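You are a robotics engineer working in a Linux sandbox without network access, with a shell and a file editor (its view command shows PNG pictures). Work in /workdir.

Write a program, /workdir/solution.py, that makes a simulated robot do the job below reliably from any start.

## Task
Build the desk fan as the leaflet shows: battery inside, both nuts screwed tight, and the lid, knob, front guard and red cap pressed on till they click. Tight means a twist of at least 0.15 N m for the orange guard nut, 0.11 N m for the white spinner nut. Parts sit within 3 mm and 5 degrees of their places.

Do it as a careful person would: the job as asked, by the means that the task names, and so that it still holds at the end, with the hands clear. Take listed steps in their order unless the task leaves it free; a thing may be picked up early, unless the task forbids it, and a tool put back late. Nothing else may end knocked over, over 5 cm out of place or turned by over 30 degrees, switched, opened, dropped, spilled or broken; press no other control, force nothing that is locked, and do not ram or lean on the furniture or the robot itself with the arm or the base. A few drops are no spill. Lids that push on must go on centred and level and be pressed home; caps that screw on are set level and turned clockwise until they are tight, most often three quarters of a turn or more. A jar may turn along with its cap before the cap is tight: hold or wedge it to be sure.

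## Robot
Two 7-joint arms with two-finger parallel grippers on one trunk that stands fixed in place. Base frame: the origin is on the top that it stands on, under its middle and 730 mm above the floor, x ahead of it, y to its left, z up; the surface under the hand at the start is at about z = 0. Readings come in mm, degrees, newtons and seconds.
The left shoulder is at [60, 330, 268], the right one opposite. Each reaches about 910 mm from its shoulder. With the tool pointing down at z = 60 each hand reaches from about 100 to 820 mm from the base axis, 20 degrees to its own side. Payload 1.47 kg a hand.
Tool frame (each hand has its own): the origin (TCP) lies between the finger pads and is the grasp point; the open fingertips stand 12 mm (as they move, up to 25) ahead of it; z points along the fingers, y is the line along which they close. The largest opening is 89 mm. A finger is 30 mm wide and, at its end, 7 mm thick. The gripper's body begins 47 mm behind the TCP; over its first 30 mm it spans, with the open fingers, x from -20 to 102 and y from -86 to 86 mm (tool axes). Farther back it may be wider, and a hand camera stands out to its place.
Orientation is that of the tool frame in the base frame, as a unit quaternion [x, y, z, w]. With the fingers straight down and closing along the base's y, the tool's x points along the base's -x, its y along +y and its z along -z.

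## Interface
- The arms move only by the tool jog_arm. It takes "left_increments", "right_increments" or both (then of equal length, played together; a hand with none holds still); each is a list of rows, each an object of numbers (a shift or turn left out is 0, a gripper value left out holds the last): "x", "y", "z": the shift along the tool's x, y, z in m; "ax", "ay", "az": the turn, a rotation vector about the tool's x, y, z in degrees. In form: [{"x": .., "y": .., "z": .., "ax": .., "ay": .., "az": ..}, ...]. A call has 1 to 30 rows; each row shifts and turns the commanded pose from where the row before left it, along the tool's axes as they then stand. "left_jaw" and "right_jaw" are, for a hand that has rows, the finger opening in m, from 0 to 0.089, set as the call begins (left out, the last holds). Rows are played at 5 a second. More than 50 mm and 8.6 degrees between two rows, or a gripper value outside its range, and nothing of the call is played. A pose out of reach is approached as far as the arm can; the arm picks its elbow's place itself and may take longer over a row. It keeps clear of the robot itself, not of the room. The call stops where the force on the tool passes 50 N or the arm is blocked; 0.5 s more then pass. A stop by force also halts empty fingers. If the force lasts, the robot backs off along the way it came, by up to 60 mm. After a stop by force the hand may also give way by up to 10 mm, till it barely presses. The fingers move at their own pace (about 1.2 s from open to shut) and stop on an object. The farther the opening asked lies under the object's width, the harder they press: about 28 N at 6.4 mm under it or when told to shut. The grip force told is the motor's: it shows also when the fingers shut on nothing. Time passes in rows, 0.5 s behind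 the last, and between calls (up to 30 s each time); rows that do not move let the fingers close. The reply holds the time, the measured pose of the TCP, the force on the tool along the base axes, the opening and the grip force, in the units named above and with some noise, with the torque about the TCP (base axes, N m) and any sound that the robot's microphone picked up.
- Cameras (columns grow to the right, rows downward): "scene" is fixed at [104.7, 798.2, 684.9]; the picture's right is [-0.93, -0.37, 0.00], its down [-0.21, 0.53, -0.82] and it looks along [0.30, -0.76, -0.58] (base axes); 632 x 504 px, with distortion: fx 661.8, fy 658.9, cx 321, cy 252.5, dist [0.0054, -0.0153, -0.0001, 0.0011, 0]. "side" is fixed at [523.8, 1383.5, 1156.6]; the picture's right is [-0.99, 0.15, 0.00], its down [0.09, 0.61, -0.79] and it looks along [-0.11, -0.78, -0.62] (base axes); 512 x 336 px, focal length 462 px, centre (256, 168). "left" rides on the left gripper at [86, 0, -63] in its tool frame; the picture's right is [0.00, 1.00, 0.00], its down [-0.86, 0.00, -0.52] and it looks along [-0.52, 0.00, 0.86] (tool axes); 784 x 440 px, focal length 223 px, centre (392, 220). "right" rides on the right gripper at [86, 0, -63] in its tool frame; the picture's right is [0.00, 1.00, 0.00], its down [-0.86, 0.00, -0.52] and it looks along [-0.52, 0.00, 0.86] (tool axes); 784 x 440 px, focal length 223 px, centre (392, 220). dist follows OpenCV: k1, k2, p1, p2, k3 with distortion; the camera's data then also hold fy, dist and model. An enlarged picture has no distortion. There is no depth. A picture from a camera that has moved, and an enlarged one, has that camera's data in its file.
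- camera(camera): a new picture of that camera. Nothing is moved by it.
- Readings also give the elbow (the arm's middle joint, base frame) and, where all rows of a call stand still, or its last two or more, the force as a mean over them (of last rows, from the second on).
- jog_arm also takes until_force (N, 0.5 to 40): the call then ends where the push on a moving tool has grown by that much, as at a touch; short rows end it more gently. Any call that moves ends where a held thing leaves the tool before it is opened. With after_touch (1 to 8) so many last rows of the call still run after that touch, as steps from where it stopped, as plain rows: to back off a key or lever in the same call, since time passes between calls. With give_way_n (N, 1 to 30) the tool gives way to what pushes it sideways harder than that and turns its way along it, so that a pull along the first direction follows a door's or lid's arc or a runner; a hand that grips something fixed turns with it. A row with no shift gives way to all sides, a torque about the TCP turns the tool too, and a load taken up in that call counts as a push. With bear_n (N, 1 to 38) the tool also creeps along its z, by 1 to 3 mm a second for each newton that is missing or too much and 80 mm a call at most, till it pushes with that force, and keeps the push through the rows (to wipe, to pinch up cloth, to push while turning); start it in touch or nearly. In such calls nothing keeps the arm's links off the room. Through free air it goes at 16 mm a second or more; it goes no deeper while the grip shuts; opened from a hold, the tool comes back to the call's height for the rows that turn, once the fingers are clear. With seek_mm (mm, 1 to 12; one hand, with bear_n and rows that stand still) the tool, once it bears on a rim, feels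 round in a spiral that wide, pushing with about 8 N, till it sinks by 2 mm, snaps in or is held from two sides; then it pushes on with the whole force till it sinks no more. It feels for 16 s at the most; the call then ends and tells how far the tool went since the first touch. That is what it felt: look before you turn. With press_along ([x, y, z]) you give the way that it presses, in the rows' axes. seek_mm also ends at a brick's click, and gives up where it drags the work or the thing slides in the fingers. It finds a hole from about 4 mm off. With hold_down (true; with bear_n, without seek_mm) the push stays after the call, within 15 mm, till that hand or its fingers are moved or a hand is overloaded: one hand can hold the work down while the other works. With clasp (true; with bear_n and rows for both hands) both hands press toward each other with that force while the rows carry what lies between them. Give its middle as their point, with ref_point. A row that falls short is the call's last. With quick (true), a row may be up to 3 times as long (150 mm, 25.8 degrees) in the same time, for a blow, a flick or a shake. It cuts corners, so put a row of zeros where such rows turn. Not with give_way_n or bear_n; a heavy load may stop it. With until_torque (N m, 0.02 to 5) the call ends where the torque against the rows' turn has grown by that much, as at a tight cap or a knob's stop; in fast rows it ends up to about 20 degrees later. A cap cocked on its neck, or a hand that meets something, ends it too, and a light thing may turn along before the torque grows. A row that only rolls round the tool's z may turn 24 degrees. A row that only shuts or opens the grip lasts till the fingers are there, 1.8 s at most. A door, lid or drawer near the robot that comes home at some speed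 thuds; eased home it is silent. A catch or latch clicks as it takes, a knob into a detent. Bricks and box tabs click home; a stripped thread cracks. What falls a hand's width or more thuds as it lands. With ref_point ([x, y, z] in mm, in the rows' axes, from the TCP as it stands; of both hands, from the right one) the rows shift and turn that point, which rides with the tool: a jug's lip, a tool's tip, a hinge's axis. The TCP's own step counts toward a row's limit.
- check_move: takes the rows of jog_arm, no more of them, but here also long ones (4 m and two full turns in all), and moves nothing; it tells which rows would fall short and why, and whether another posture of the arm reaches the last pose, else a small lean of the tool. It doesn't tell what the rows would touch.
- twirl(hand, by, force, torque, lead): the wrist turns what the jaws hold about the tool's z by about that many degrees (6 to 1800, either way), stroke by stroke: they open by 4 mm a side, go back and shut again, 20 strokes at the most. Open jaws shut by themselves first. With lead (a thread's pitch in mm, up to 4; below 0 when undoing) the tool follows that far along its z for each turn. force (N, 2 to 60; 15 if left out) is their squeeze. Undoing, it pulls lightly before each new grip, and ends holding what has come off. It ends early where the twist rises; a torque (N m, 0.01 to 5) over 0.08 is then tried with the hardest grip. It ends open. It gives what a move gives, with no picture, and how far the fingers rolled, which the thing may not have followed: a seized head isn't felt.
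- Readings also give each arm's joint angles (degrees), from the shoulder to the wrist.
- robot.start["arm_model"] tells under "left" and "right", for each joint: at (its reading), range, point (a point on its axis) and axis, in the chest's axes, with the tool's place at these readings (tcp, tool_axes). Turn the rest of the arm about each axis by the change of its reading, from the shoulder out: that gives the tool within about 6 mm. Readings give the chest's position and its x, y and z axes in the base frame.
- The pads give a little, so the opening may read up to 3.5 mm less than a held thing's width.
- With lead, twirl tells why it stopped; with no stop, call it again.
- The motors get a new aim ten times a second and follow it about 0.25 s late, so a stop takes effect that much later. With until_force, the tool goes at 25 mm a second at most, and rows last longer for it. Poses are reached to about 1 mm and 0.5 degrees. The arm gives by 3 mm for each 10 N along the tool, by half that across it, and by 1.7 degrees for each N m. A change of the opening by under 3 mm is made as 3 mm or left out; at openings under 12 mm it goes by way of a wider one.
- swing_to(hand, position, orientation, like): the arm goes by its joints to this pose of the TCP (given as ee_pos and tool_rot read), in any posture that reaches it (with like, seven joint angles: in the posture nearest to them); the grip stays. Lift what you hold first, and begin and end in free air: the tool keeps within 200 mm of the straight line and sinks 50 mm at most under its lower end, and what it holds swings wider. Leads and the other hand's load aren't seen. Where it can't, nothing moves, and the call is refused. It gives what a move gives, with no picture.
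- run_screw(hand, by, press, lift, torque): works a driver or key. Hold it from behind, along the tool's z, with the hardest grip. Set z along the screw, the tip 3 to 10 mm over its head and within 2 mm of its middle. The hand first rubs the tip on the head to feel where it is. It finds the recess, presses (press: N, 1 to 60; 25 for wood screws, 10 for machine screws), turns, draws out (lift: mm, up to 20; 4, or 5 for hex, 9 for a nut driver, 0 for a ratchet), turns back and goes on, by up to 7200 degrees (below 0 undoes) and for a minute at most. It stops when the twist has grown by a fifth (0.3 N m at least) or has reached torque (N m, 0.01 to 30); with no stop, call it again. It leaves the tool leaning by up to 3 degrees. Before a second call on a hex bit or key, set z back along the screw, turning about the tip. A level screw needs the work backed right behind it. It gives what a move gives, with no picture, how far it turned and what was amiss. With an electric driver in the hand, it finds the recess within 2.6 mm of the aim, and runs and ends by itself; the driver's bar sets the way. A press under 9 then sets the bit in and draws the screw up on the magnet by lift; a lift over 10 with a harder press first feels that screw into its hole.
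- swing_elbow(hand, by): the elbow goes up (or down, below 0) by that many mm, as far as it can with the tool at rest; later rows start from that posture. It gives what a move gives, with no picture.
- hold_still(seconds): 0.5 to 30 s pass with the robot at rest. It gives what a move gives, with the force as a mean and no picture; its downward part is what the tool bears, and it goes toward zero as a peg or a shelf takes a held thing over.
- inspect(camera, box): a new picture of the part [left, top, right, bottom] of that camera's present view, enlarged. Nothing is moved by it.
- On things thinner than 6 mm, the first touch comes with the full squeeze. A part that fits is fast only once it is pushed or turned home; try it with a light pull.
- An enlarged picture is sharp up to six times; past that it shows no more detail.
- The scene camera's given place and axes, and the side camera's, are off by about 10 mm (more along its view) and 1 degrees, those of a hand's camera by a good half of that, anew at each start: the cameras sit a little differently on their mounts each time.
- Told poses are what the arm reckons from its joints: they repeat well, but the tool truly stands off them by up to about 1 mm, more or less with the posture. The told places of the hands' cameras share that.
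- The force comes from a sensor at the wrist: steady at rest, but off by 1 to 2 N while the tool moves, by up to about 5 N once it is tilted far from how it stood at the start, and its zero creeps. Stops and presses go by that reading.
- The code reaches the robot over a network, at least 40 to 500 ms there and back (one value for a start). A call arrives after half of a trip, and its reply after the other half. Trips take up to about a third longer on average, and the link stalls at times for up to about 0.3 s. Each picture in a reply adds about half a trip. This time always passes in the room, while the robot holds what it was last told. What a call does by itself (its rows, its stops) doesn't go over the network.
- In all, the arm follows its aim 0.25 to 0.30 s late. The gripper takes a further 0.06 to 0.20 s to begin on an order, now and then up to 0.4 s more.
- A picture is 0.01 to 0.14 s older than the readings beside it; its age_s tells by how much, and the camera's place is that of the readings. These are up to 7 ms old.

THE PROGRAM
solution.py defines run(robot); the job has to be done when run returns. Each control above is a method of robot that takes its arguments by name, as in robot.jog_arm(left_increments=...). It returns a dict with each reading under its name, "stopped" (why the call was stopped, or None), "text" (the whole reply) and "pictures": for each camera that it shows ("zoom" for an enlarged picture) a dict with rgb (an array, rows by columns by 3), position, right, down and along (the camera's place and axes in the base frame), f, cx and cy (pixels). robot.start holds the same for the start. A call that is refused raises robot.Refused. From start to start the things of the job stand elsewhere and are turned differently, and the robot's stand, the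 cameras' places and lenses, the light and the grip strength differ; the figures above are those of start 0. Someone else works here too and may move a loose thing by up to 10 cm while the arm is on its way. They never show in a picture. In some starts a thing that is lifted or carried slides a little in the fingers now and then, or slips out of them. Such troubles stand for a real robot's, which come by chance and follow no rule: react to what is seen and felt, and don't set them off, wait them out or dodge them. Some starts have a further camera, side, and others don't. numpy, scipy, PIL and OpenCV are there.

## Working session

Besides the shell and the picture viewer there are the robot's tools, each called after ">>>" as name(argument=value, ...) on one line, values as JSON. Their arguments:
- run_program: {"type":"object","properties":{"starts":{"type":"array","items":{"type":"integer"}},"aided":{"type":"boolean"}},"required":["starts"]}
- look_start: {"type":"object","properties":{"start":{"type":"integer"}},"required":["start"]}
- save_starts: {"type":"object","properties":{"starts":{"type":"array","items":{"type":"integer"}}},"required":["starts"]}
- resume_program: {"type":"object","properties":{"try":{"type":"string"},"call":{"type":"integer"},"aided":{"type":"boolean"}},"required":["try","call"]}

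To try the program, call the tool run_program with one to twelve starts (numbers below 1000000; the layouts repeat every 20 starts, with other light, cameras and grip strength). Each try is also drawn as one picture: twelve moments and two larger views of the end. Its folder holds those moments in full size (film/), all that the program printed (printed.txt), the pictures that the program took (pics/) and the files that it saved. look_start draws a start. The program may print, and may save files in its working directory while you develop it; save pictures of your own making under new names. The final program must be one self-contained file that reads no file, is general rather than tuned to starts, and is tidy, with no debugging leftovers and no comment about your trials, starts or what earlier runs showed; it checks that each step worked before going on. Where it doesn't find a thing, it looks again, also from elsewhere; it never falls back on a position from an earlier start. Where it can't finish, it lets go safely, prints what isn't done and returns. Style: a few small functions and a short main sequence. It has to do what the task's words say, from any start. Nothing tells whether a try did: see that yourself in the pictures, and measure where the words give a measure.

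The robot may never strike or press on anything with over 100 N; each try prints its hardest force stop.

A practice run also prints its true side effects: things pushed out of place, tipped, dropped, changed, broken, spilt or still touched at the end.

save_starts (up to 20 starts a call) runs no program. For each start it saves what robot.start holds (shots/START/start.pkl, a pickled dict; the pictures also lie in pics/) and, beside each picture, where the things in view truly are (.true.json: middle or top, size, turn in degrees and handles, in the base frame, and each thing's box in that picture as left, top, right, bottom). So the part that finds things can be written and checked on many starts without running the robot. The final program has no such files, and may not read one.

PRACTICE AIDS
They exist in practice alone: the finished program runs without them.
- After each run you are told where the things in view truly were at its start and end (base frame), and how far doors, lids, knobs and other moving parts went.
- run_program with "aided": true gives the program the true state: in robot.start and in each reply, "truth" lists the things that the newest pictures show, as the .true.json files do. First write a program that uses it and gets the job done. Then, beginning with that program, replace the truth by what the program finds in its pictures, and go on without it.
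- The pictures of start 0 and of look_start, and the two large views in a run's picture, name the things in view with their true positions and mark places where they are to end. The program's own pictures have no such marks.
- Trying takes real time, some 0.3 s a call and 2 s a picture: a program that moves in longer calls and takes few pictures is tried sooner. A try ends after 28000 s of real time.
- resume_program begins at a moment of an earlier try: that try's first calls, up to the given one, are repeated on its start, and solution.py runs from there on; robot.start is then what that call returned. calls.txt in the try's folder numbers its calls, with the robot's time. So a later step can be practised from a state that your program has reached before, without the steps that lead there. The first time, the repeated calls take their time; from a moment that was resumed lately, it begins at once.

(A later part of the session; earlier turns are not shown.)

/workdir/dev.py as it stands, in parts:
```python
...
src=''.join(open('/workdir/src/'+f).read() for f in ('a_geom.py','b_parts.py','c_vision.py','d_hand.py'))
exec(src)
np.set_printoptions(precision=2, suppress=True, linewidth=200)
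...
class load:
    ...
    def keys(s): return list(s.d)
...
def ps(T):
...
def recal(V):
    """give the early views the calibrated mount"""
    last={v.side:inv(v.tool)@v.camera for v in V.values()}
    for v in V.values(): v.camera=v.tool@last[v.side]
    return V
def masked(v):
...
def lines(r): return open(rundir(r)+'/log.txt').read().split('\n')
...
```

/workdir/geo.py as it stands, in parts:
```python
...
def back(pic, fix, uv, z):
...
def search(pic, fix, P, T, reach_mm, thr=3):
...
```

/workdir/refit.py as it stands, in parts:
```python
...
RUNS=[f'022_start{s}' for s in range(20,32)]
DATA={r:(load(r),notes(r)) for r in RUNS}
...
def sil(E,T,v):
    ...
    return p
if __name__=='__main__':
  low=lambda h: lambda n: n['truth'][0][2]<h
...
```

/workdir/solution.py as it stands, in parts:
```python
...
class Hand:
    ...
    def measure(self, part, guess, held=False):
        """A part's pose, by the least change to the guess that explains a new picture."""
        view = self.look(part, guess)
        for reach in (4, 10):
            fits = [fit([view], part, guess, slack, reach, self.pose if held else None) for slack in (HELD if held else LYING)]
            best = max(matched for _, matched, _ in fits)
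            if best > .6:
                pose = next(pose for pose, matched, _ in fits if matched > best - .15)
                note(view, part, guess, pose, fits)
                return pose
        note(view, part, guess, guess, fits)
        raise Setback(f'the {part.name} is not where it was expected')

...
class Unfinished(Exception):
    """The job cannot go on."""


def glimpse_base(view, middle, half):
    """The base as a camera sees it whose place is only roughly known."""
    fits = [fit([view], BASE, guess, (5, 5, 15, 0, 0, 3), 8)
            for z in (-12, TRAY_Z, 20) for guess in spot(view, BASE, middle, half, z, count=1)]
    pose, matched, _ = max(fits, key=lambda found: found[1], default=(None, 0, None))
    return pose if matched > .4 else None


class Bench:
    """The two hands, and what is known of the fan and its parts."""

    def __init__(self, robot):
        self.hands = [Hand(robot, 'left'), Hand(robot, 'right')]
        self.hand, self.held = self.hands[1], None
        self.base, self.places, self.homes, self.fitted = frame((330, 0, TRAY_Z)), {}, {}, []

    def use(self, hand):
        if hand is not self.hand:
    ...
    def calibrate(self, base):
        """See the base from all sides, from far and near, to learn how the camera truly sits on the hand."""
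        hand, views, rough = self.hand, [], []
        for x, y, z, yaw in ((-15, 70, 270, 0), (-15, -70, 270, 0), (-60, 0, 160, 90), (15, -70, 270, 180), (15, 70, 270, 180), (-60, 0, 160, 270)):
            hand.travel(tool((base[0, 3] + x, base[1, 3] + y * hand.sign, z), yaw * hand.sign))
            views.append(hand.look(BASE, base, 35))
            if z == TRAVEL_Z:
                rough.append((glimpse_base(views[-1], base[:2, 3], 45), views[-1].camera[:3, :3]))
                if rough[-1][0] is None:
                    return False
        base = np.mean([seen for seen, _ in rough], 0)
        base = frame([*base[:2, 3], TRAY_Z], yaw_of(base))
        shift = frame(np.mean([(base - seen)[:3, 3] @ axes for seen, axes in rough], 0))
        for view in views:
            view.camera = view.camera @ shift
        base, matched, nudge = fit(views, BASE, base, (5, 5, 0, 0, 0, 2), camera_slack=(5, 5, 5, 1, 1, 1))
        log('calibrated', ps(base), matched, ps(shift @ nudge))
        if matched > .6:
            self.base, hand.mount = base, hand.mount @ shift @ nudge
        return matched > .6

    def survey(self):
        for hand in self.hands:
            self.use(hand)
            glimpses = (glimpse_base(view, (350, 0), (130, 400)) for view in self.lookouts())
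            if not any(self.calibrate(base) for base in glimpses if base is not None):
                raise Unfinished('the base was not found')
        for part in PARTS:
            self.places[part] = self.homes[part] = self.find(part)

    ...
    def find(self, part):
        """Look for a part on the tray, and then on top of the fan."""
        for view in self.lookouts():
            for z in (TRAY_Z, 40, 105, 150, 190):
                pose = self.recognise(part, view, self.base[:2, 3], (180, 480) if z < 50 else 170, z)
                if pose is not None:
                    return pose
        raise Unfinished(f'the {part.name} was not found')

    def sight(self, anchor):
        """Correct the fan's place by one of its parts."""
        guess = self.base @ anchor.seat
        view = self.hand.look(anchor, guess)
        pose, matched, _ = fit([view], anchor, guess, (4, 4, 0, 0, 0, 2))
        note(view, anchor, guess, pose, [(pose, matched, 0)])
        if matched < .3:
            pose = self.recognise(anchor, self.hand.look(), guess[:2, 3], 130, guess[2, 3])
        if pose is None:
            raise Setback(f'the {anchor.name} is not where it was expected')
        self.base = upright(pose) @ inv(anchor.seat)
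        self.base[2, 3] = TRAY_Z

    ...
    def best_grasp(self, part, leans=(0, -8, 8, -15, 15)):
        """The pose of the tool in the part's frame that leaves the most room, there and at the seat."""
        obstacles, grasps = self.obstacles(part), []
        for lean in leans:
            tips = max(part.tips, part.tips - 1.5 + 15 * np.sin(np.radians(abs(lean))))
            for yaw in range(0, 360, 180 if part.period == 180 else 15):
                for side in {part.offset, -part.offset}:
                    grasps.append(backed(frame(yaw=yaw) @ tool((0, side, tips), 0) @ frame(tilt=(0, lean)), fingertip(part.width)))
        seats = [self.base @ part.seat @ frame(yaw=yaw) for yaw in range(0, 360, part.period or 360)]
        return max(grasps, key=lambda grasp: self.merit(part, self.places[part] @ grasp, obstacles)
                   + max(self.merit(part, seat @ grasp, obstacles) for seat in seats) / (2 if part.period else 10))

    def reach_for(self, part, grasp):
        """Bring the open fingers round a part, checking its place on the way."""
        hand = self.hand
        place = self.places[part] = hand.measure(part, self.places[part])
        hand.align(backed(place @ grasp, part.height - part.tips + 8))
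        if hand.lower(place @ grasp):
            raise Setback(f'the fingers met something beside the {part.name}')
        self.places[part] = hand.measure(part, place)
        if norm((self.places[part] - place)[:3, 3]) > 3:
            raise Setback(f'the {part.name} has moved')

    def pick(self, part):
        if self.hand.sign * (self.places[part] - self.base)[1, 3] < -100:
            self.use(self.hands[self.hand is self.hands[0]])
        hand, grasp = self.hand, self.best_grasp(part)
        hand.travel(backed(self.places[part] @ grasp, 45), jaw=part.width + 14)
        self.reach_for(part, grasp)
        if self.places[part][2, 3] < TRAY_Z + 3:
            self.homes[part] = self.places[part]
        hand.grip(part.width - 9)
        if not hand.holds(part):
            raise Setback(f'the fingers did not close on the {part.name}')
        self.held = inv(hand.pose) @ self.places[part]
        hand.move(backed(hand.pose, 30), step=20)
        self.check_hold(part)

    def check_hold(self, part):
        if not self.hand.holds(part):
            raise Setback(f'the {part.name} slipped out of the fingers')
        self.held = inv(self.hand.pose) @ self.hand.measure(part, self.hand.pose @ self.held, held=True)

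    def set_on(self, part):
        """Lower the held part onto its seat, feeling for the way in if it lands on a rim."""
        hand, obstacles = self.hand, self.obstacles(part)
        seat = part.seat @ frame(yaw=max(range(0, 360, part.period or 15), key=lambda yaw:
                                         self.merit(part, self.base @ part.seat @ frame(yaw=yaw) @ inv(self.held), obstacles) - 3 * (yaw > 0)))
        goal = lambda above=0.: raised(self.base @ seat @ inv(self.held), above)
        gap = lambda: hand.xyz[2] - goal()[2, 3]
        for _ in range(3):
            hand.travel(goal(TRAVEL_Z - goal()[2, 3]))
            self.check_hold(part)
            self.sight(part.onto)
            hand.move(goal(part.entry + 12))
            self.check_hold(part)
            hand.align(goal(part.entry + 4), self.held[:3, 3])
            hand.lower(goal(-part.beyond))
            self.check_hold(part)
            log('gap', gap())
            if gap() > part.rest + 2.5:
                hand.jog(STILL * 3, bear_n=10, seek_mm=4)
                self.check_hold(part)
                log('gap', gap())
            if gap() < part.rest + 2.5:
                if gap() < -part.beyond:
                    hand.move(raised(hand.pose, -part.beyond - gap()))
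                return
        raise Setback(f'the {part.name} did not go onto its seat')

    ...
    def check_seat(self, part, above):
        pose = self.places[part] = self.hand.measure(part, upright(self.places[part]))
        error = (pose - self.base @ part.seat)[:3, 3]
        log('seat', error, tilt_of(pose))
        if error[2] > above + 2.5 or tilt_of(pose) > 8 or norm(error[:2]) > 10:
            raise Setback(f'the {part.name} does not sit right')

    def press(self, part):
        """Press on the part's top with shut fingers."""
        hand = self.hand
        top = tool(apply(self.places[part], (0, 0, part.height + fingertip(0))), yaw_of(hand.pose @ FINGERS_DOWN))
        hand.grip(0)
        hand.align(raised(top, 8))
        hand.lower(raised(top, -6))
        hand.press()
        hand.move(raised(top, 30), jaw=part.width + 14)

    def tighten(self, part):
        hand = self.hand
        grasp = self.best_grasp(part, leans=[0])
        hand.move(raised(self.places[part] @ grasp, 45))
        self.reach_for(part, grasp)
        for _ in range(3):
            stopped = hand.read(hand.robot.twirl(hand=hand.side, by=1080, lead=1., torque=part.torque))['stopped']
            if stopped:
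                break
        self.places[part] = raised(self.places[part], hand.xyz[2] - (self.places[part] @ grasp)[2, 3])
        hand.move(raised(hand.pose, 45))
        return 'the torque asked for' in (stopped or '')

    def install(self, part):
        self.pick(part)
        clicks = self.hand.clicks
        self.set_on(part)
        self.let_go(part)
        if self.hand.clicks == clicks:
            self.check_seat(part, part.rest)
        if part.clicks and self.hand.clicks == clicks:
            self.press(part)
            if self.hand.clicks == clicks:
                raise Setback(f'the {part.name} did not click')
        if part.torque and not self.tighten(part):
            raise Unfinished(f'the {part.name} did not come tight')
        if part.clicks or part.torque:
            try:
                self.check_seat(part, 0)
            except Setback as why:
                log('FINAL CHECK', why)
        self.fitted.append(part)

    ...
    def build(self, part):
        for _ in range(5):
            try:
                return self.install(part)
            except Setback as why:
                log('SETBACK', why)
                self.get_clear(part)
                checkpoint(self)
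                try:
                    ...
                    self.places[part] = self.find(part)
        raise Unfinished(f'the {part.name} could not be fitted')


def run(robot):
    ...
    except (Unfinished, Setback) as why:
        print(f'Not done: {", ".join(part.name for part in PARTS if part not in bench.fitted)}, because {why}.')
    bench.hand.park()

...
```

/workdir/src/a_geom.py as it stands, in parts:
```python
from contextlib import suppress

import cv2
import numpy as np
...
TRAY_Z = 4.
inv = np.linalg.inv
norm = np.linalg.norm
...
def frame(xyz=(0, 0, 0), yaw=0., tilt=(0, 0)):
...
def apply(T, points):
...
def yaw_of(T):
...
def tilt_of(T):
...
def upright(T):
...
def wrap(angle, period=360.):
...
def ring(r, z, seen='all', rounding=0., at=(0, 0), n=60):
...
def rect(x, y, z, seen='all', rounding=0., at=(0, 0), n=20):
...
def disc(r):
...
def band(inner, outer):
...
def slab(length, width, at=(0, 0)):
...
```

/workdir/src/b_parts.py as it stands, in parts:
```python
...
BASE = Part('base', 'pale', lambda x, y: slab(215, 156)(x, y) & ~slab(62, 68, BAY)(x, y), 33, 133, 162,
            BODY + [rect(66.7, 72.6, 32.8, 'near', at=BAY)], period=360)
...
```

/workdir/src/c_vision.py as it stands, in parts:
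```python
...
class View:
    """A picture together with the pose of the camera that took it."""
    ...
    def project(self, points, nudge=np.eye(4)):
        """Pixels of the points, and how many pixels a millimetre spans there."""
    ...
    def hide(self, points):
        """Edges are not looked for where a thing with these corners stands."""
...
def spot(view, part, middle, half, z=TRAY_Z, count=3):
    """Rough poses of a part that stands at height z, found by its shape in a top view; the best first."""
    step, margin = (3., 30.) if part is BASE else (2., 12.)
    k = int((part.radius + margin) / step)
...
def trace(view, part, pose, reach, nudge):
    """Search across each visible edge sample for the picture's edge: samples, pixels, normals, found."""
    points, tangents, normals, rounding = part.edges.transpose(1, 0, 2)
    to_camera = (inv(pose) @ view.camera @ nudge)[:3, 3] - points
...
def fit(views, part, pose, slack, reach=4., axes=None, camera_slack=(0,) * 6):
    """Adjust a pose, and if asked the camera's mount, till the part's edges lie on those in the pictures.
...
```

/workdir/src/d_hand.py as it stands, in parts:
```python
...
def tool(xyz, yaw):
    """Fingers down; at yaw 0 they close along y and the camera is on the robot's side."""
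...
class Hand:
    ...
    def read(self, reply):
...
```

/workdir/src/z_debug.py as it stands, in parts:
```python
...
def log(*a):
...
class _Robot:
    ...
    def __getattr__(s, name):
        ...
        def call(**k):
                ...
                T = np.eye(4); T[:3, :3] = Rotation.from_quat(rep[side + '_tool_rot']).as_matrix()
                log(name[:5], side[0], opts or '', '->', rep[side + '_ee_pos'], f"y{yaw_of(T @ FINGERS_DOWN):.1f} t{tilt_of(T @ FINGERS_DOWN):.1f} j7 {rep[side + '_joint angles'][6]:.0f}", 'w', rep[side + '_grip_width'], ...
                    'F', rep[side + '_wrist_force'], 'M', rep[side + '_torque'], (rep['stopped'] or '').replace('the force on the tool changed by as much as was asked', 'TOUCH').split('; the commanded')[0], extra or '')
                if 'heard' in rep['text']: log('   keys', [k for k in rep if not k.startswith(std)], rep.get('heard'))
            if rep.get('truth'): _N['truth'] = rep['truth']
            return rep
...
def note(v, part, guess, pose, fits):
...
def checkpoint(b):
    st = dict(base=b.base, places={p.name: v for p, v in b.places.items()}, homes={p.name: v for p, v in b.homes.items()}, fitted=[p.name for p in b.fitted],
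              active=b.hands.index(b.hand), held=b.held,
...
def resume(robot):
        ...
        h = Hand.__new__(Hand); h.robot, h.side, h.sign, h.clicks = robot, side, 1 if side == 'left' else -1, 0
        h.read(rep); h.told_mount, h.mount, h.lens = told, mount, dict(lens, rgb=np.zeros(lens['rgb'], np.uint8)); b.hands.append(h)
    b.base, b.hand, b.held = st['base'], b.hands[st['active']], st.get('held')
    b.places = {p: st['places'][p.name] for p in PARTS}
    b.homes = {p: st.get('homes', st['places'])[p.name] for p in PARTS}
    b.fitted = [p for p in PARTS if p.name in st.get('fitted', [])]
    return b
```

```bash
cd /workdir && cat > refit2.py <<'EOF'
exec(open('refit.py').read().split("if __name__")[0])
from scipy.sparse import lil_matrix
def make(zt,rt,zf,rf,rh,zh,kh,bl,bw,zb,kb,bx,by,sx,L,W):
    return [rect(L,W,zt,'far',rt,n=40),rect(L,W,zf,'foot',rf,n=40),ring(rh,zh,'far',kh,at=(sx,0)),ring(7,128,at=(sx,0),n=20),rect(bl,bw,zb,'near',kb,at=(bx,by))]
p0=np.array([34,3,3,1,32.5,105,2,66.7,72.6,33.3,0,-61.3,21.9,67.8,215,156.]); p=p0.copy()
gs=[]
for r in RUNS[:6]:
    V=DATA[r][0]; cal=[(int(l[1:4]),l) for l in lines(r) if 'calibrated' in l]
    for c,l in cal:
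        ks=[k for k in V.keys() if k<=c][-6:]; side=V.d[ks[0]][0][0]
        last=[V.d[k][0] for k in V.keys() if V.d[k][0][0]==side][-1]; mount=inv(last[2])@last[1]
        vs=[masked(V[k]) for k in ks]
        for v in vs: v.camera=v.tool@mount; v.pic=None
        m=re.search(r'calibrated \[(.*?)\] yaw (\S+)',l)
        gs.append([vs,frame(np.array(m[1].split(),float),float(m[2]))])
part=copy.copy(BASE)
for it in range(3):
    part.edges=np.concatenate(make(*p)); tr=[]; qs=[]
    for i,g in enumerate(gs):
        g[1],q,nudge=fit(g[0],part,g[1],(5,5,0,0,0,2),2,camera_slack=(5,5,5,1,1,1)); qs.append(q)
        for v in g[0]:
            v.camera=v.camera@nudge
            pts,target,across,found=trace(v,part,g[1],1.2,np.eye(4)); P=sil(part.edges,g[1],v)
            idx=np.array([np.argmin(norm(P-q,axis=1)) for q in pts],int); tr.append((i,v,idx[found],target[found],across[found]))
    def miss(x):
        E=np.concatenate(make(*x[:len(p)])); o=[]
        for i,v,idx,t,a in tr:
            d=x[len(p)+9*i:][:9]; uv,sc=v.project(apply(gs[i][1]@frame([d[0],d[1],0],d[2]),sil(E[idx],gs[i][1],v)),frame(d[3:6],d[8],d[6:8])); o.append(((uv-t)*a).sum(1)/sc)
        return np.concatenate(o+[(x[:len(p)]-p0)*.3,x[len(p):]*.01])
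    s=least_squares(miss,np.r_[p,np.zeros(9*len(gs))],loss='cauchy',f_scale=.3,max_nfev=6); p=s.x[:len(p)]
    print(p,np.median(abs(s.fun)).round(3),np.mean(qs).round(3),flush=True)
for g,r in zip(gs,np.repeat(RUNS[:6],2)):
    v=g[0][0]; last=[DATA[r][0].d[k][0] for k in DATA[r][0].keys() if DATA[r][0].d[k][0][0]==v.side][-1]
    print(r,v.side,ps(g[1])[:40],'mount change (tool)',(inv(v.tool)@v.camera)[:3,3]-(inv(last[2])@last[1])[:3,3])
EOF
time python3 refit2.py
```

```text
[ 33.24   0.87   3.     1.    32.22 105.62   1.94  65.88  71.86  30.83   0.11 -61.84  21.87  67.77 215.37 156.1 ] 0.145 0.776
[ 33.39   1.     3.     1.    32.16 105.67   1.84  66.06  71.96  31.29   0.08 -61.75  21.84  67.7  215.36 156.08] 0.146 0.847
[ 33.41   1.03   3.     1.    32.16 105.66   1.82  66.06  71.96  31.33   0.03 -61.74  21.84  67.7  215.36 156.08] 0.145 0.847
022_start20 left [333.54 -50.02   4.  ] yaw 0.0 tilt [0.  mount change (tool) [-0.05  0.05 -0.72]
022_start20 right [332.89 -50.51   4.  ] yaw 0.0 tilt [0.  mount change (tool) [-0.08  0.01 -0.65]
022_start21 left [ 330.8 -101.9    4. ] yaw 0.1 tilt [0.  mount change (tool) [-0.04 -0.11 -0.66]
022_start21 right [ 331.26 -103.09    4.  ] yaw -0.0 tilt  mount change (tool) [ 0.17 -0.09 -0.66]
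022_start22 left [331.73 -51.25   4.  ] yaw 0.1 tilt [0.  mount change (tool) [ 0.18 -0.06 -0.66]
022_start22 right [331.76 -51.1    4.  ] yaw 0.2 tilt [0.  mount change (tool) [ 0.25 -0.08 -0.64]
022_start23 left [336.11  -7.03   4.  ] yaw 0.2 tilt [0.  mount change (tool) [-0.07 -0.05 -0.67]
022_start23 right [337.18  -7.69   4.  ] yaw 0.2 tilt [0.  mount change (tool) [-0.1   0.02 -0.69]
022_start24 left [282.47  -2.18   4.  ] yaw 0.1 tilt [0.  mount change (tool) [ 0.01  0.07 -0.73]
022_start24 right [282.51  -1.88   4.  ] yaw -0.1 tilt [0. mount change (tool) [-0.25 -0.04 -0.71]
022_start25 left [285.56 -69.09   4.  ] yaw -0.6 tilt [0. mount change (tool) [ 0.04  0.09 -0.58]
022_start25 right [285.21 -69.43   4.  ] yaw -0.7 tilt [0. mount change (tool) [-0.42  0.03 -0.76]
real	0m51.093s
user	1m5.734s
sys	0m0.471s
```

```bash
cd /workdir && cat > src/b_parts.py <<'EOF'


# ---------------------------------------------------------------- the kit
# Lengths are in mm. Each part has its origin in the middle of its underside.

@dataclass(frozen=True, eq=False)
class Part:
    name: str
    colour: str
    shape: object       # its plan
    level: float        # the height at which the plan is seen
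    radius: float
    height: float
    edges: list
    period: int = 0     # the turn after which it looks the same, 0 if it is round
    bulk: list = ()     # further outlines that the hand has to keep clear of
    width: float = 0    # what the fingers span,
    tips: float = 0     # how high their tips stand,
    offset: float = 0   # how far from the middle,
    turn: float = 0     # how they are turned,
    slack: float = 8    # and how far they may open at the seat
    seat: tuple = (0, 0, 0, 0)  # x, y, z and turn on the base
    onto: object = None  # what it is aimed at
    entry: float = 0    # how far over the seat it may first touch,
    rest: float = 0     # how far over it it lies before it is pressed or screwed home,
    lowest: float = -3  # and how low the hand goes in feeling for it
    clicks: bool = False
    torque: float = 0


BAY, PIN, SHAFT = (-61.6, 21.9), (-61.4, -52.), (67.7, 0.)
BODY = [rect(215.3, 156.1, 33.4, 'far', 1, n=40), rect(215, 155.9, 3.6, 'foot', n=40),
        ring(32.2, 105.6, 'far', 1.8, SHAFT), ring(7, 128, at=SHAFT, n=20)]

BASE = Part('base', 'pale', lambda x, y: slab(215, 156)(x, y) & ~slab(62, 68, BAY)(x, y), 33, 133, 162,
            BODY + [rect(66.1, 72, 31.3, 'near', at=BAY)], period=360, bulk=[ring(3, 162, at=SHAFT, n=4)])
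SHUT_BASE = replace(BASE, shape=slab(215, 156),
                    edges=BODY + [rect(73.9, 79.3, 38.2, 'far', 1.4, BAY), rect(73.9, 79.3, 34.4, 'near', 1.4, BAY)])
BATTERY = Part('battery', 'green', slab(70, 37), 14, 40, 19,
               [rect(70.3, 37.2, 19, 'far', 4.6), rect(70.3, 37.2, 0, 'near', 4.6)], period=180,
               width=37, tips=12, slack=4, seat=(*BAY, 9.5, 90), onto=BASE, entry=25, rest=2.5, lowest=2.5)
SUNK_BATTERY = replace(BATTERY, edges=BATTERY.edges[:1])
ENDWISE_BATTERY = replace(BATTERY, width=70, tips=8, turn=90, slack=8)
LID = Part('lid', 'pale', slab(80, 74), 8, 55, 19,
           [rect(79.3, 73.9, 8.7, 'far', 1.4), rect(79.3, 73.9, 4.9, 'near', 1.4), rect(33.4, 11.8, 19, 'far', 1.8, n=8)], period=180,
           width=12, tips=10.5, seat=(*BAY, 29.5, 90), onto=BASE, entry=5, rest=3, clicks=True)
KNOB = Part('knob', 'yellow', disc(14), 12, 14, 17, [ring(13.55, 17.4, 'far', 2.7), ring(13.55, 0, 'near')],
            width=27, tips=5, seat=(*PIN, 34.5, 0), onto=SHUT_BASE, entry=11, rest=2, clicks=True)
REAR_GUARD = Part('rear guard', 'pale', band(80, 87), 38, 87, 40,
                  [ring(86.2, 40, n=120), ring(82.2, 40, n=120), ring(32, 3), ring(14.3, 3)],
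                  width=4, tips=31, offset=84, seat=(*SHAFT, 105.4, 0), onto=SHUT_BASE, entry=19)
GUARD_NUT = Part('guard nut', 'orange', band(14, 22), 12, 22, 14, [ring(22, 14.2), ring(14.2, 14.2), ring(22, .3, 'near')],
                 width=44, tips=4, seat=(*SHAFT, 108.2, 0), onto=REAR_GUARD, entry=16, rest=6, torque=.22)
BLADE = Part('blade', 'blue', vanes, 11, 72, 22, [ring(14, 22), ring(3.3, 22, n=24), ring(14, 0, 'near')], period=120,
             bulk=[ring(70, 18), ring(45, 20)], width=28, tips=15.5, seat=(*SHAFT, 128, -90), onto=GUARD_NUT, entry=34)
SPINNER = Part('spinner nut', 'pale', disc(12), 17, 13, 21, [ring(13.1, 18.5, 'far', 2.7), ring(13.1, .5, 'near')],
               width=26, tips=4, seat=(*SHAFT, 150, 0), onto=BLADE, entry=12, rest=6, torque=.16)
FRONT_GUARD = Part('front guard', 'blue', band(82, 90), 10, 90, 57,
                   [ring(22, 57), ring(8.45, 57, n=30), ring(90, 12, n=120), ring(82.4, 12, n=120)], bulk=[ring(80, 40), ring(52, 52)],
                   width=44, tips=47.5, seat=(*SHAFT, 138, 0), onto=REAR_GUARD, entry=8, rest=2, clicks=True)
CAP = Part('red cap', 'red', disc(19), 13, 19, 18, [ring(19, 16.6, 'far', 2.1), ring(19.1, 7.1, 'near')],
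           width=38, tips=9, seat=(*SHAFT, 188, 0), onto=FRONT_GUARD, entry=7, rest=2, clicks=True)
PARTS = [BATTERY, LID, KNOB, REAR_GUARD, GUARD_NUT, BLADE, SPINNER, FRONT_GUARD, CAP]
EOF
python3 - <<'EOF'
p='/workdir/src/a_geom.py'; s=open(p).read()
s=s.replace("from contextlib import suppress\n","from contextlib import suppress\nfrom dataclasses import dataclass, replace\n")
open(p,'w').write(s)
p='/workdir/src/c_vision.py'; s=open(p).read()
s=s.replace("= part.edges.transpose(1, 0, 2)","= np.concatenate(part.edges).transpose(1, 0, 2)")
s=s.replace("(3., 30.) if part is BASE else","(3., 30.) if part.radius > 100 else")
open(p,'w').write(s)
EOF
cat > src/d_hand.py <<'EOF'


# ---------------------------------------------------------------- moving

FINGERS_DOWN = np.diag([-1., 1., -1., 1.])
SHOULDER = np.array([60., 330.])
TRAVEL_Z = 270.
STILL = [{'z': 0.}]


class Setback(Exception):
    """A step went wrong; it may be tried again."""


def tool(xyz, yaw):
    """Fingers down; at yaw 0 they close along y and the camera is on the robot's side."""
    return frame(xyz, yaw) @ FINGERS_DOWN


def raised(pose, by):
    return frame((0, 0, by)) @ pose


def backed(pose, by):
    return pose @ frame((0, 0, -by))


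def fingertip(opening):
    """How far the fingertips stand ahead of the TCP: they swing on 55 mm links."""
    return np.sqrt(55 ** 2 - (opening / 2 - 9) ** 2) - 30


def clearance(pose, opening, points):
    """How far the points stay from a hand that comes to a pose along its z."""
    tips, half = fingertip(opening), opening / 2
    # Fingertips, fingers, links, body, the box on its back, and the camera: x from, x to, half width, z of the front.
    boxes = np.array([(-16, 16, half + 7, tips), (-16, 16, half + 14, tips - 8), (-14, 14, half + 25, -12),
                      (-8, 8, 58 + opening / 3, -30), (-38, 38, 52, -44), (-56, 0, 17, -76), (0, 110, 15, -60)])
    x, y, z = apply(inv(pose), points).T[:, :, None]
    outside = np.array([np.maximum(boxes[:, 0] - x, x - boxes[:, 1]), abs(y) - boxes[:, 2], 4 * (z - boxes[:, 3])])
    return (norm(np.maximum(outside, 0), axis=0) + np.minimum(outside.max(0), 0)).min()


def camera_of(picture):
    return np.r_[np.c_[picture['right'], picture['down'], picture['along'], picture['position']], [[0, 0, 0, 1]]]


class Hand:
    def __init__(self, robot, side):
        self.robot, self.side, self.sign = robot, side, 1 if side == 'left' else -1
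        self.shoulder, self.clicks = SHOULDER * (1, self.sign), 0
        self.read(robot.start)
        self.lens = robot.start['pictures'][side]
        self.mount = self.told_mount = inv(self.pose) @ camera_of(self.lens)

    def call(self, control, **arguments):
        try:
            reply = getattr(self.robot, control)(**arguments)
        except self.robot.Refused as why:
            raise Setback(f'{control} was refused: {why}')
        self.clicks += 'snap' in reply['text'].partition('heard:')[2]
        return reply

    def read(self, reply):
        self.pose = frame(reply[self.side + '_ee_pos'])
        self.pose[:3, :3] = Rotation.from_quat(reply[self.side + '_tool_rot']).as_matrix()
        self.width = reply[self.side + '_grip_width']
        self.force = np.array(reply[self.side + '_wrist_force'])
        self.joints = reply[self.side + '_joint angles']
        return reply

    @property
    def xyz(self):
        return self.pose[:3, 3].copy()

    def heading(self, pose):
        return np.degrees(np.arctan2(*(pose[:2, 3] - self.shoulder)[::-1]))

    def wrist(self, pose):
        """How far the wrist is turned from the middle of its range, which ends with the camera facing the shoulder."""
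        return wrap(yaw_of(pose @ FINGERS_DOWN) - self.heading(pose) - 180)

    def strain(self, pose):
        """How awkward a pose is: the wrist near the end of its range, the arm folded tight, the tool leaning."""
        wrist, reach = abs(self.wrist(pose)), norm(backed(pose, 247)[:2, 3] - self.shoulder)
        return max(wrist - 110, 0) / 2 + wrist / 100 + max(215 - reach, 0) / 2 + tilt_of(pose @ FINGERS_DOWN) / 3

    def jog(self, rows, jaw=None, **options):
        if jaw is not None:
            options[self.side + '_jaw'] = float(np.clip(jaw, 0, 89)) / 1000
        return self.read(self.call('jog_arm', **{self.side + '_increments': rows}, **options))

    def move(self, goal, step=45., jaw=None, settle=2, **options):
        """Go straight to a pose, turning the way round that the wrist allows. True if a touch ended it."""
        joint = self.sign * self.joints[6]
        wrist = joint + wrap(self.wrist(self.pose) - joint)
        turn = self.wrist(goal) - wrist + self.heading(goal) - self.heading(self.pose)
        lean = Rotation.from_matrix((frame(yaw=-turn) @ goal @ inv(self.pose))[:3, :3]).as_rotvec(degrees=True)
        shift = goal[:3, 3] - self.xyz
        n = int(np.ceil(max(norm(shift) / step, (abs(turn) + norm(lean)) / 8.3, 1)))
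        share = np.cumsum(np.r_[0, .4, np.ones(n - 1), .4, .2]) / n
        start = Rotation.from_matrix(self.pose[:3, :3])
        path = [Rotation.from_euler('z', turn * s, degrees=True) * Rotation.from_rotvec(lean * s, degrees=True) * start for s in share]
        steps = [(*a.inv().apply(shift * s / 1000), *(a.inv() * b).as_rotvec(degrees=True))
                 for a, b, s in zip(path, path[1:], np.diff(share))]
        rows = [dict(zip(('x', 'y', 'z', 'ax', 'ay', 'az'), map(float, s))) for s in steps] + STILL * settle
        for first in range(0, len(rows), 30):
            stopped = self.jog(rows[first:first + 30], jaw, **options)['stopped']
            if stopped and 'as much as was asked' in stopped:
                return True
            if stopped:
                raise Setback(stopped)
        if norm(goal[:3, 3] - self.xyz) > 15 and settle:
            raise Setback('the hand fell short of its goal')

    def feel(self, goal):
        """Go slowly, and stop at a touch."""
        return self.move(goal, step=3, until_force=4.5)

    def align(self, goal, point=(0, 0, 0)):
        """The joints move in small jerks: try again till a point that rides with the tool stands right."""
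        for _ in range(5):
            if self.move(goal, step=5, until_force=6) or norm((apply(self.pose, point) - apply(goal, point))[:2]) < .35:
                break

    def rise(self):
        if self.xyz[2] < TRAVEL_Z - 5:
            self.move(backed(self.pose, TRAVEL_Z - self.xyz[2]), settle=0)

    def travel(self, goal, jaw=None):
        """Go up, across and down."""
        self.rise()
        if goal[2, 3] < TRAVEL_Z - 5:
            self.move(backed(goal, TRAVEL_Z - goal[2, 3]), jaw=jaw, settle=0)
        self.move(goal, jaw=jaw)

    def park(self):
        self.travel(tool((320, 420 * self.sign, 290), -90 * self.sign))

    def grip(self, opening):
        self.jog(STILL * 8, opening)

    def holds(self, part):
        return -3.5 < self.width - part.width < 2.5

    def press(self):
        """Push on in small steps till something clicks, then take the steps back."""
        clicks, unloaded = self.clicks, self.force[2]
        for steps in range(1, 25):
            if self.jog([{'z': .0005}] * 3 + STILL * 2)['stopped']:
                return
            if self.clicks > clicks or self.force[2] - unloaded > 46:
                break
        self.jog([{'z': -.0005 * steps}] * 3 + STILL * 2)

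    def look(self, part=None, pose=None, margin=10.):
        """A picture of the hand's camera, enlarged round a part if one is given."""
        size = np.array(self.lens['rgb'].shape[1::-1])
        box = np.r_[0, 0, size]
        if part:
            q = apply(inv(self.pose @ self.mount) @ pose, np.concatenate(part.edges)[:, 0])
            scale = self.lens['f'] / np.maximum(q[:, 2:], 1)
            uv = q[:, :2] * scale + [self.lens['cx'], self.lens['cy']]
            low, high = np.clip((uv - margin * scale).min(0), 0, size), np.clip((uv + margin * scale).max(0), 0, size)
            half = max(((high - low) / size).max(), 1 / 6) * size / 2
            middle = np.clip((low + high) / 2, half, size - half)
            box = np.r_[middle - half, middle + half]
        picture = self.call('inspect', camera=self.side, box=[int(round(b)) for b in box])['pictures']['zoom']
        self.pose[:3, :3] = (camera_of(picture) @ inv(self.told_mount))[:3, :3]
        view = View(picture, self.pose @ self.mount)
        for side in (1, -1):
            view.hide(apply(self.pose, [(x, side * (self.width / 2 + y), z) for x in (-16, 16) for y in (-1, 13)
                                        for z in (-40, fingertip(self.width) + 1)]))
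        return view
EOF
cat > src/e_work.py <<'EOF'


# ---------------------------------------------------------------- the work

# The ways in which a part may have moved, the likelier first: as it lies, and in the tool's axes as it is held.
LYING = FLAT, LEVEL, FREE = [(6, 6, 0, 0, 0, 6), (6, 6, 6, 0, 0, 6), (6, 6, 6, 8, 8, 6)]
HELD = [(0, 3, 0, 0, 0, 3), (0, 3, 6, 0, 0, 3), LEVEL, FREE]
LOOKOUTS = [(0, 0, 0), (0, 200, 0), (15, 200, 180), (15, 0, 180), (0, -120, 0), (15, -120, 180)]


class Unfinished(Exception):
    """The job cannot go on."""


def around(radius, n):
    return [frame((radius * np.cos(a), radius * np.sin(a), 0)) for a in np.arange(n) * 4 * np.pi / n]


def best_fit(view, part, guesses, slack, reach=4.):
    return max((fit([view], part, guess, slack, reach)[:2] for guess in guesses), key=lambda found: found[1], default=(None, 0))


def glimpse_base(view, middle, half):
    """The base as a camera sees it whose place is only roughly known."""
    guesses = [guess for z in (-12, TRAY_Z, 20) for guess in spot(view, BASE, middle, half, z, count=1)]
    pose, matched = best_fit(view, BASE, guesses, (5, 5, 15, 0, 0, 3), 8)
    return pose if matched > .4 else None


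class Bench:
    """The two hands, and what is known of the fan and its parts."""

    def __init__(self, robot):
        self.hands = [Hand(robot, 'left'), Hand(robot, 'right')]
        self.hand, self.held = self.hands[1], None
        self.base, self.places, self.homes, self.fitted = frame((330, 0, TRAY_Z)), {}, {}, []

    def use(self, hand):
        if hand is not self.hand:
            self.hand.park()
        self.hand = hand

    def seat(self, part):
        return self.base @ frame(part.seat[:3], part.seat[3])

    def seated(self, part, above):
        pose = self.places[part.name]
        error = (pose - self.seat(part))[:3, 3]
        log('seat', error, tilt_of(pose))
        return norm(error[:2]) < 4 and -4 < error[2] + part.radius * np.radians(tilt_of(pose)) < above + 3

    # Finding things

    def lookouts(self):
        for x, y, yaw in LOOKOUTS:
            self.hand.travel(tool(self.base[:3, 3] + (x, y * self.hand.sign, 285), yaw))
            yield self.hand.look()

    def calibrate(self, base):
        """See the base from all sides, from far and near, to learn how the camera truly sits on the hand."""
        hand, views, rough = self.hand, [], []
        for x, y, z, yaw in ((-15, 70, 270, 0), (-15, -70, 270, 0), (-60, 0, 160, 90), (15, -70, 270, 180), (15, 70, 270, 180), (-60, 0, 160, 270)):
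            hand.travel(tool((base[0, 3] + x, base[1, 3] + y * hand.sign, z), yaw * hand.sign))
            views.append(hand.look(BASE, base, 35))
            if z == TRAVEL_Z:
                rough.append((glimpse_base(views[-1], base[:2, 3], 45), views[-1].camera[:3, :3]))
                if rough[-1][0] is None:
                    return False
        base = np.mean([seen for seen, _ in rough], 0)
        base = frame([*base[:2, 3], TRAY_Z], yaw_of(base))
        shift = frame(np.mean([(base - seen)[:3, 3] @ axes for seen, axes in rough], 0))
        for view in views:
            view.camera = view.camera @ shift
        base, matched, nudge = fit(views, BASE, base, FLAT, camera_slack=(5, 5, 5, 1, 1, 1))
        log('calibrated', ps(base), matched, ps(shift @ nudge))
        if matched > .6:
            self.base, hand.mount = base, hand.mount @ shift @ nudge
        return matched > .6

    def survey(self):
        for hand in self.hands:
            self.use(hand)
            glimpses = (glimpse_base(view, (350, 0), (130, 400)) for view in self.lookouts())
            if not any(self.calibrate(base) for base in glimpses if base is not None):
                raise Unfinished('the base was not found')
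        for part in PARTS:
            self.homes[part.name] = self.find(part)

    def measure(self, part, guess, held=False):
        """A part's pose, by the least change to the guess that explains a new picture."""
        if part is BATTERY and norm((guess - self.seat(part))[:3, 3]) < 12:
            part = SUNK_BATTERY
        view, fits = self.hand.look(part, guess), []
        for reach in (4, 10):
            fits += [(rank, *fit([view], part, guess, slack, reach, self.hand.pose if held else None))
                     for rank, slack in enumerate(HELD if held else LYING)]
            best = max(found[2] for found in fits)
            if best > .8:
                break
        _, pose, matched, _ = min(fits, key=lambda found: (found[2] < best - .15, found[0], -found[2]))
        note(view, part, guess, pose, [f[1:] for f in fits])
        if best < .65:
            raise Setback(f'the {part.name} is not where it was expected')
        self.places[part.name] = pose
        return pose

    def confirm(self, part, guess):
        """Tell a part's height by a second picture from further aside."""
        first = self.hand.look(part, guess)
        self.hand.move(frame((0, np.copysign(60, guess[1, 3] - self.hand.xyz[1]), 0)) @ self.hand.pose)
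        pose, matched, _ = fit([first, self.hand.look(part, guess, 25)], part, guess, FREE, 10)
        log('confirm', ps(pose), matched)
        if matched < .65:
            raise Setback(f'this is not the {part.name}')
        return pose

    def find(self, part):
        """Look for a part on the tray, and then on top of the fan."""
        for view in self.lookouts():
            for z in (TRAY_Z, 40, 105, 150, 190):
                for guess in spot(view, part, self.base[:2, 3], (200, 480) if z < 50 else 170, z):
                    with suppress(Setback):
                        pose = self.measure(part, guess)
                        if pose[2, 3] != TRAY_Z:
                            self.places[part.name] = pose = self.confirm(part, pose)
                        return pose
        raise Unfinished(f'the {part.name} was not found')

    def sight(self, anchor):
        """Correct the fan's place by one of its parts."""
        seat = self.seat(anchor)
        view = self.hand.look(anchor, seat, 18)
        pose, matched = best_fit(view, anchor, [shift @ seat for shift in around(0, 1) + around(7, 7)], FLAT)
        note(view, anchor, seat, pose, [(pose, matched, 0)])
        if matched < .45:
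            for guess in spot(self.hand.look(), anchor, seat[:2, 3], 130, seat[2, 3], count=1):
                pose, matched = best_fit(self.hand.look(anchor, guess), anchor, [guess, guess @ frame(yaw=180)], FLAT)
                log('resight', ps(pose), matched)
        if matched < .45:
            raise Setback(f'the {anchor.name} is not where it was expected')
        self.base = pose if anchor.name == 'base' else frame((pose - seat)[:3, 3]) @ self.base

    # Picking up and putting down

    def obstacles(self, but):
        things = [(part, self.seat(part) if part is BASE or part in self.fitted else self.places[part.name])
                  for part in [BASE] + PARTS if part.name != but.name]
        leaflet = apply(self.base, [(215, y, 100) for y in range(-500, 600, 10)])
        pillars = [ring(65, 200, at=hand.shoulder)[:, 0] for hand in self.hands]
        return np.concatenate([leaflet] + pillars + [apply(pose, np.concatenate([*part.edges, *part.bulk])[:, 0]) for part, pose in things])

    def merit(self, part, pose, obstacles):
        room = clearance(pose, part.width + 14, obstacles)
        return 3 * min(room, 3) + min(room, 15) + min(room, 40) / 10 - self.hand.strain(pose)

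    def best_grasp(self, part, leans=(0, -8, 8, -15, 15, -24, 24)):
        """The pose of the tool in the part's frame that leaves the most room, there and at the seat."""
        obstacles, place, grasps = self.obstacles(part), self.places[part.name], []
        for lean in leans:
            tips = part.tips + max(15 * np.sin(np.radians(abs(lean))) - 1.5, 0)
            for yaw in range(0, 360, part.period or 15):
                for side in {part.offset, -part.offset}:
                    grasp = frame(yaw=yaw + part.turn) @ tool((0, side, tips), 0) @ frame(tilt=(0, lean))
                    grasps.append(backed(grasp, fingertip(part.width)))
        seats = [self.seat(part) @ frame(yaw=yaw) for yaw in range(0, 360, part.period or 90)]
        return max(grasps, key=lambda grasp: self.merit(part, place @ grasp, obstacles)
                   + max(self.merit(part, seat @ grasp, obstacles) for seat in seats) / (2 if part.period else 5))

    def reach_for(self, part, grasp):
        """Bring the open fingers round a part, checking its place on the way."""
        hand, planned = self.hand, self.places[part.name]
        place = self.measure(part, planned)
        if norm((place - planned)[:3, 3]) > 8:
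            raise Setback(f'the {part.name} has moved')
        hand.align(backed(place @ grasp, part.height - part.tips + 8))
        if hand.feel(place @ grasp):
            raise Setback(f'the fingers met something beside the {part.name}')
        if norm((self.measure(part, place) - place)[:3, 3]) > 3:
            raise Setback(f'the {part.name} has moved')

    def pick(self, part):
        hand, grasp = self.hand, self.best_grasp(part)
        log('grasp', ps(self.places[part.name] @ grasp @ FINGERS_DOWN), 'room', clearance(self.places[part.name] @ grasp, part.width + 14, self.obstacles(part)))
        hand.travel(backed(self.places[part.name] @ grasp, 45), jaw=part.width + 14)
        self.reach_for(part, grasp)
        place = self.places[part.name]
        if place[2, 3] < TRAY_Z + 3:
            self.homes[part.name] = upright(place)
        hand.grip(part.width - 9)
        if not hand.holds(part):
            raise Setback(f'the fingers did not close on the {part.name}')
        if hand.move(backed(hand.pose, 30), step=5, until_force=4.5):
            hand.feel(place @ grasp)
            raise Setback(f'the {part.name} is caught')
        self.held = inv(backed(hand.pose, -30)) @ place
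        self.check_hold(part)

    def check_hold(self, part):
        if not self.hand.holds(part):
            raise Setback(f'the {part.name} slipped out of the fingers')
        pose = self.measure(part, self.hand.pose @ self.held, held=True)
        self.held = inv(self.hand.pose) @ pose

    def let_go(self, part):
        hand = self.hand
        if self.held is not None:
            self.places[part.name], self.held = hand.pose @ self.held, None
        hand.grip(max(hand.width, part.width + part.slack))
        if hand.xyz[2] < TRAVEL_Z - 25:
            hand.move(backed(hand.pose, 25), step=10, settle=0)
            hand.move(backed(hand.pose, 20), jaw=part.width + 14)

    def put_down(self, part):
        """Set what the hand may still hold on the part's place on the tray, and draw back."""
        if self.held is not None and self.hand.width > 2 and abs(self.hand.width - part.width) < 8:
            home = self.homes[part.name] @ inv(self.held)
            self.hand.travel(raised(home, 25))
            self.hand.feel(raised(home, -4))
        self.let_go(part)

    def make_room(self):
        """If the fingers cannot get at the battery's sides, take it by its ends and set it aside."""
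        obstacles, place = self.obstacles(BATTERY), self.places[BATTERY.name]
        grasp = self.best_grasp(BATTERY)
        room = lambda pose: clearance(pose @ grasp, BATTERY.width + 14, obstacles)
        if room(place) < 1 and not self.seated(BATTERY, 20):
            self.pick(ENDWISE_BATTERY)
            spots = [shift @ frame((*place[:2, 3], TRAY_Z), yaw_of(place)) for radius in (20, 35, 50) for shift in around(radius, 15)]
            self.homes[BATTERY.name] = max(spots, key=lambda pose: min(room(pose), 10, clearance(pose @ inv(self.held), 84, obstacles)))
            self.put_down(ENDWISE_BATTERY)

    # Fitting

    def set_on(self, part):
        """Lower the held part onto its seat; where it lands on a rim, lift it a little and try close by."""
        hand, obstacles = self.hand, self.obstacles(part)
        turn = max((frame(yaw=yaw) for yaw in range(0, 360, part.period or 15)),
                   key=lambda turn: self.merit(part, self.seat(part) @ turn @ inv(self.held), obstacles))
        goal = lambda above: raised(self.seat(part) @ turn @ inv(self.held), above)
        hand.travel(goal(TRAVEL_Z - goal(0)[2, 3]))
        self.check_hold(part)
        self.sight(part.onto)
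        hand.move(goal(part.entry + 12))
        self.check_hold(part)
        above = part.entry
        for shift in around(0, 1) + around(.9, 5) + around(1.9, 7):
            hand.align(shift @ goal(above + 3), self.held[:3, 3])
            hand.feel(shift @ goal(part.lowest))
            self.check_hold(part)
            if self.seated(part, part.rest):
                return
            pose = self.places[part.name]
            above = min(pose[2, 3] + part.radius * np.radians(tilt_of(pose)) - self.seat(part)[2, 3], part.entry + 2)
            hand.move(raised(hand.pose, above + 3 - (pose - self.seat(part))[2, 3]), step=5)
        raise Setback(f'the {part.name} did not go onto its seat')

    def press(self, part):
        """Press on the part's top with shut fingers."""
        hand = self.hand
        top = apply(self.places[part.name], (0, 0, part.height + fingertip(0)))
        obstacles = self.obstacles(part)
        top = max((tool(top, yaw) for yaw in range(0, 360, 15)), key=lambda pose: self.merit(part, pose, obstacles))
        hand.grip(0)
        (hand.move if norm((top - hand.pose)[:2, 3]) < 40 else hand.travel)(raised(top, 25))
        hand.align(raised(top, 8))
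        hand.feel(raised(top, -6))
        hand.press()
        hand.move(raised(top, 30), jaw=part.width + 14)

    def tighten(self, part):
        hand, grasp = self.hand, self.best_grasp(part, leans=[0])
        above = raised(self.places[part.name] @ grasp, 45)
        (hand.move if norm((above - hand.pose)[:2, 3]) < 40 else hand.travel)(above, jaw=part.width + 14)
        self.reach_for(part, grasp)
        for _ in range(4):
            stopped = hand.read(hand.call('twirl', hand=hand.side, by=1080, lead=1., torque=part.torque))['stopped']
            if stopped:
                break
        hand.move(raised(hand.pose, 45))
        self.measure(part, self.seat(part))
        if 'the torque asked for' not in (stopped or '') or not self.seated(part, 0):
            raise Setback(f'the {part.name} did not come tight')

    def place(self, part):
        if self.hand.sign * (self.places[part.name] - self.base)[1, 3] < -100:
            self.use(self.hands[self.hand is self.hands[0]])
        if part is BATTERY:
            self.make_room()
        self.pick(part)
        self.set_on(part)
        self.let_go(part)
        self.measure(part, upright(self.places[part.name]))
        if not self.seated(part, part.rest):
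            raise Setback(f'the {part.name} does not sit right')

    def build(self, part):
        heard = lambda: sum(hand.clicks for hand in self.hands)
        before = heard()
        clicked = lambda: part.clicks and heard() > before
        for attempt in range(6):
            try:
                if attempt:
                    self.recover(part)
                if not self.seated(part, part.rest):
                    self.place(part)
                if part.torque:
                    self.tighten(part)
                if part.clicks and not clicked():
                    self.press(part)
                if clicked() or not part.clicks:
                    return
            except Setback as why:
                log('SETBACK', why)
                if clicked():
                    self.held = None
                    return self.let_go(part)
                checkpoint(self)
        self.put_down(part)
        raise Unfinished(f'the {part.name} could not be fitted')

    def recover(self, part):
        self.put_down(part)
        try:
            self.measure(part, self.places[part.name])
        except Setback:
            self.find(part)
        if norm((self.places[part.name] - self.seat(part))[:2, 3]) < 20:
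            self.hand.rise()
            self.sight(BASE if part in (BATTERY, LID) else SHUT_BASE)


def run(robot):
    bench = resume(robot)
    try:
        if not bench:
            bench = Bench(robot)
            bench.survey()
            checkpoint(bench)
        for part in PARTS:
            if part not in bench.fitted:
                log('=====', part.name)
                bench.build(part)
                bench.fitted.append(part)
                checkpoint(bench)
    except (Unfinished, Setback) as why:
        print(f'Not done: {", ".join(part.name for part in PARTS if part not in bench.fitted)}, because {why}.')
    with suppress(Setback):
        bench.hand.park()
EOF
python3 - <<'EOF'
p='/workdir/src/z_debug.py'; s=open(p).read()
s=s.replace("places={p.name: v for p, v in b.places.items()}, homes={p.name: v for p, v in b.homes.items()}","places=b.places, homes=b.homes")
s=s.replace("    b.places = {p: st['places'][p.name] for p in PARTS}\n    b.homes = {p: st.get('homes', st['places'])[p.name] for p in PARTS}\n","    b.places, b.homes = st['places'], st['homes']\n")
s=s.replace("h.read(rep); h.told_mount","h.shoulder = SHOULDER * (1, h.sign); h.read(rep); h.told_mount")
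s=s.replace("""j7 {rep[side + '_joint angles'][6]:.0f}\"""","""j {[round(rep[side + '_joint angles'][i]) for i in (1, 3, 6)]} el {[round(e) for e in rep[side + '_elbow']]}\"""")
s=s.replace("                if 'heard' in rep['text']: log('   keys', [k for k in rep if not k.startswith(std)], rep.get('heard'))\n","")
open(p,'w').write(s)
p='/workdir/dev.py'; s=open(p).read()
s=s.replace("exec(src)","import sys,types\nexec(src,globals())")
open(p,'w').write(s)
EOF
./build.sh e_work.py && python3 -c "
import runpy; g=runpy.run_path('/workdir/solution.py'); print(len(g['PARTS']))"; rm -f log.txt; grep -n "dataclass" solution.py | head -3
```

```text
882 ../solution.py
9
2:from dataclasses import dataclass, replace
86:@dataclass(frozen=True, eq=False)
```

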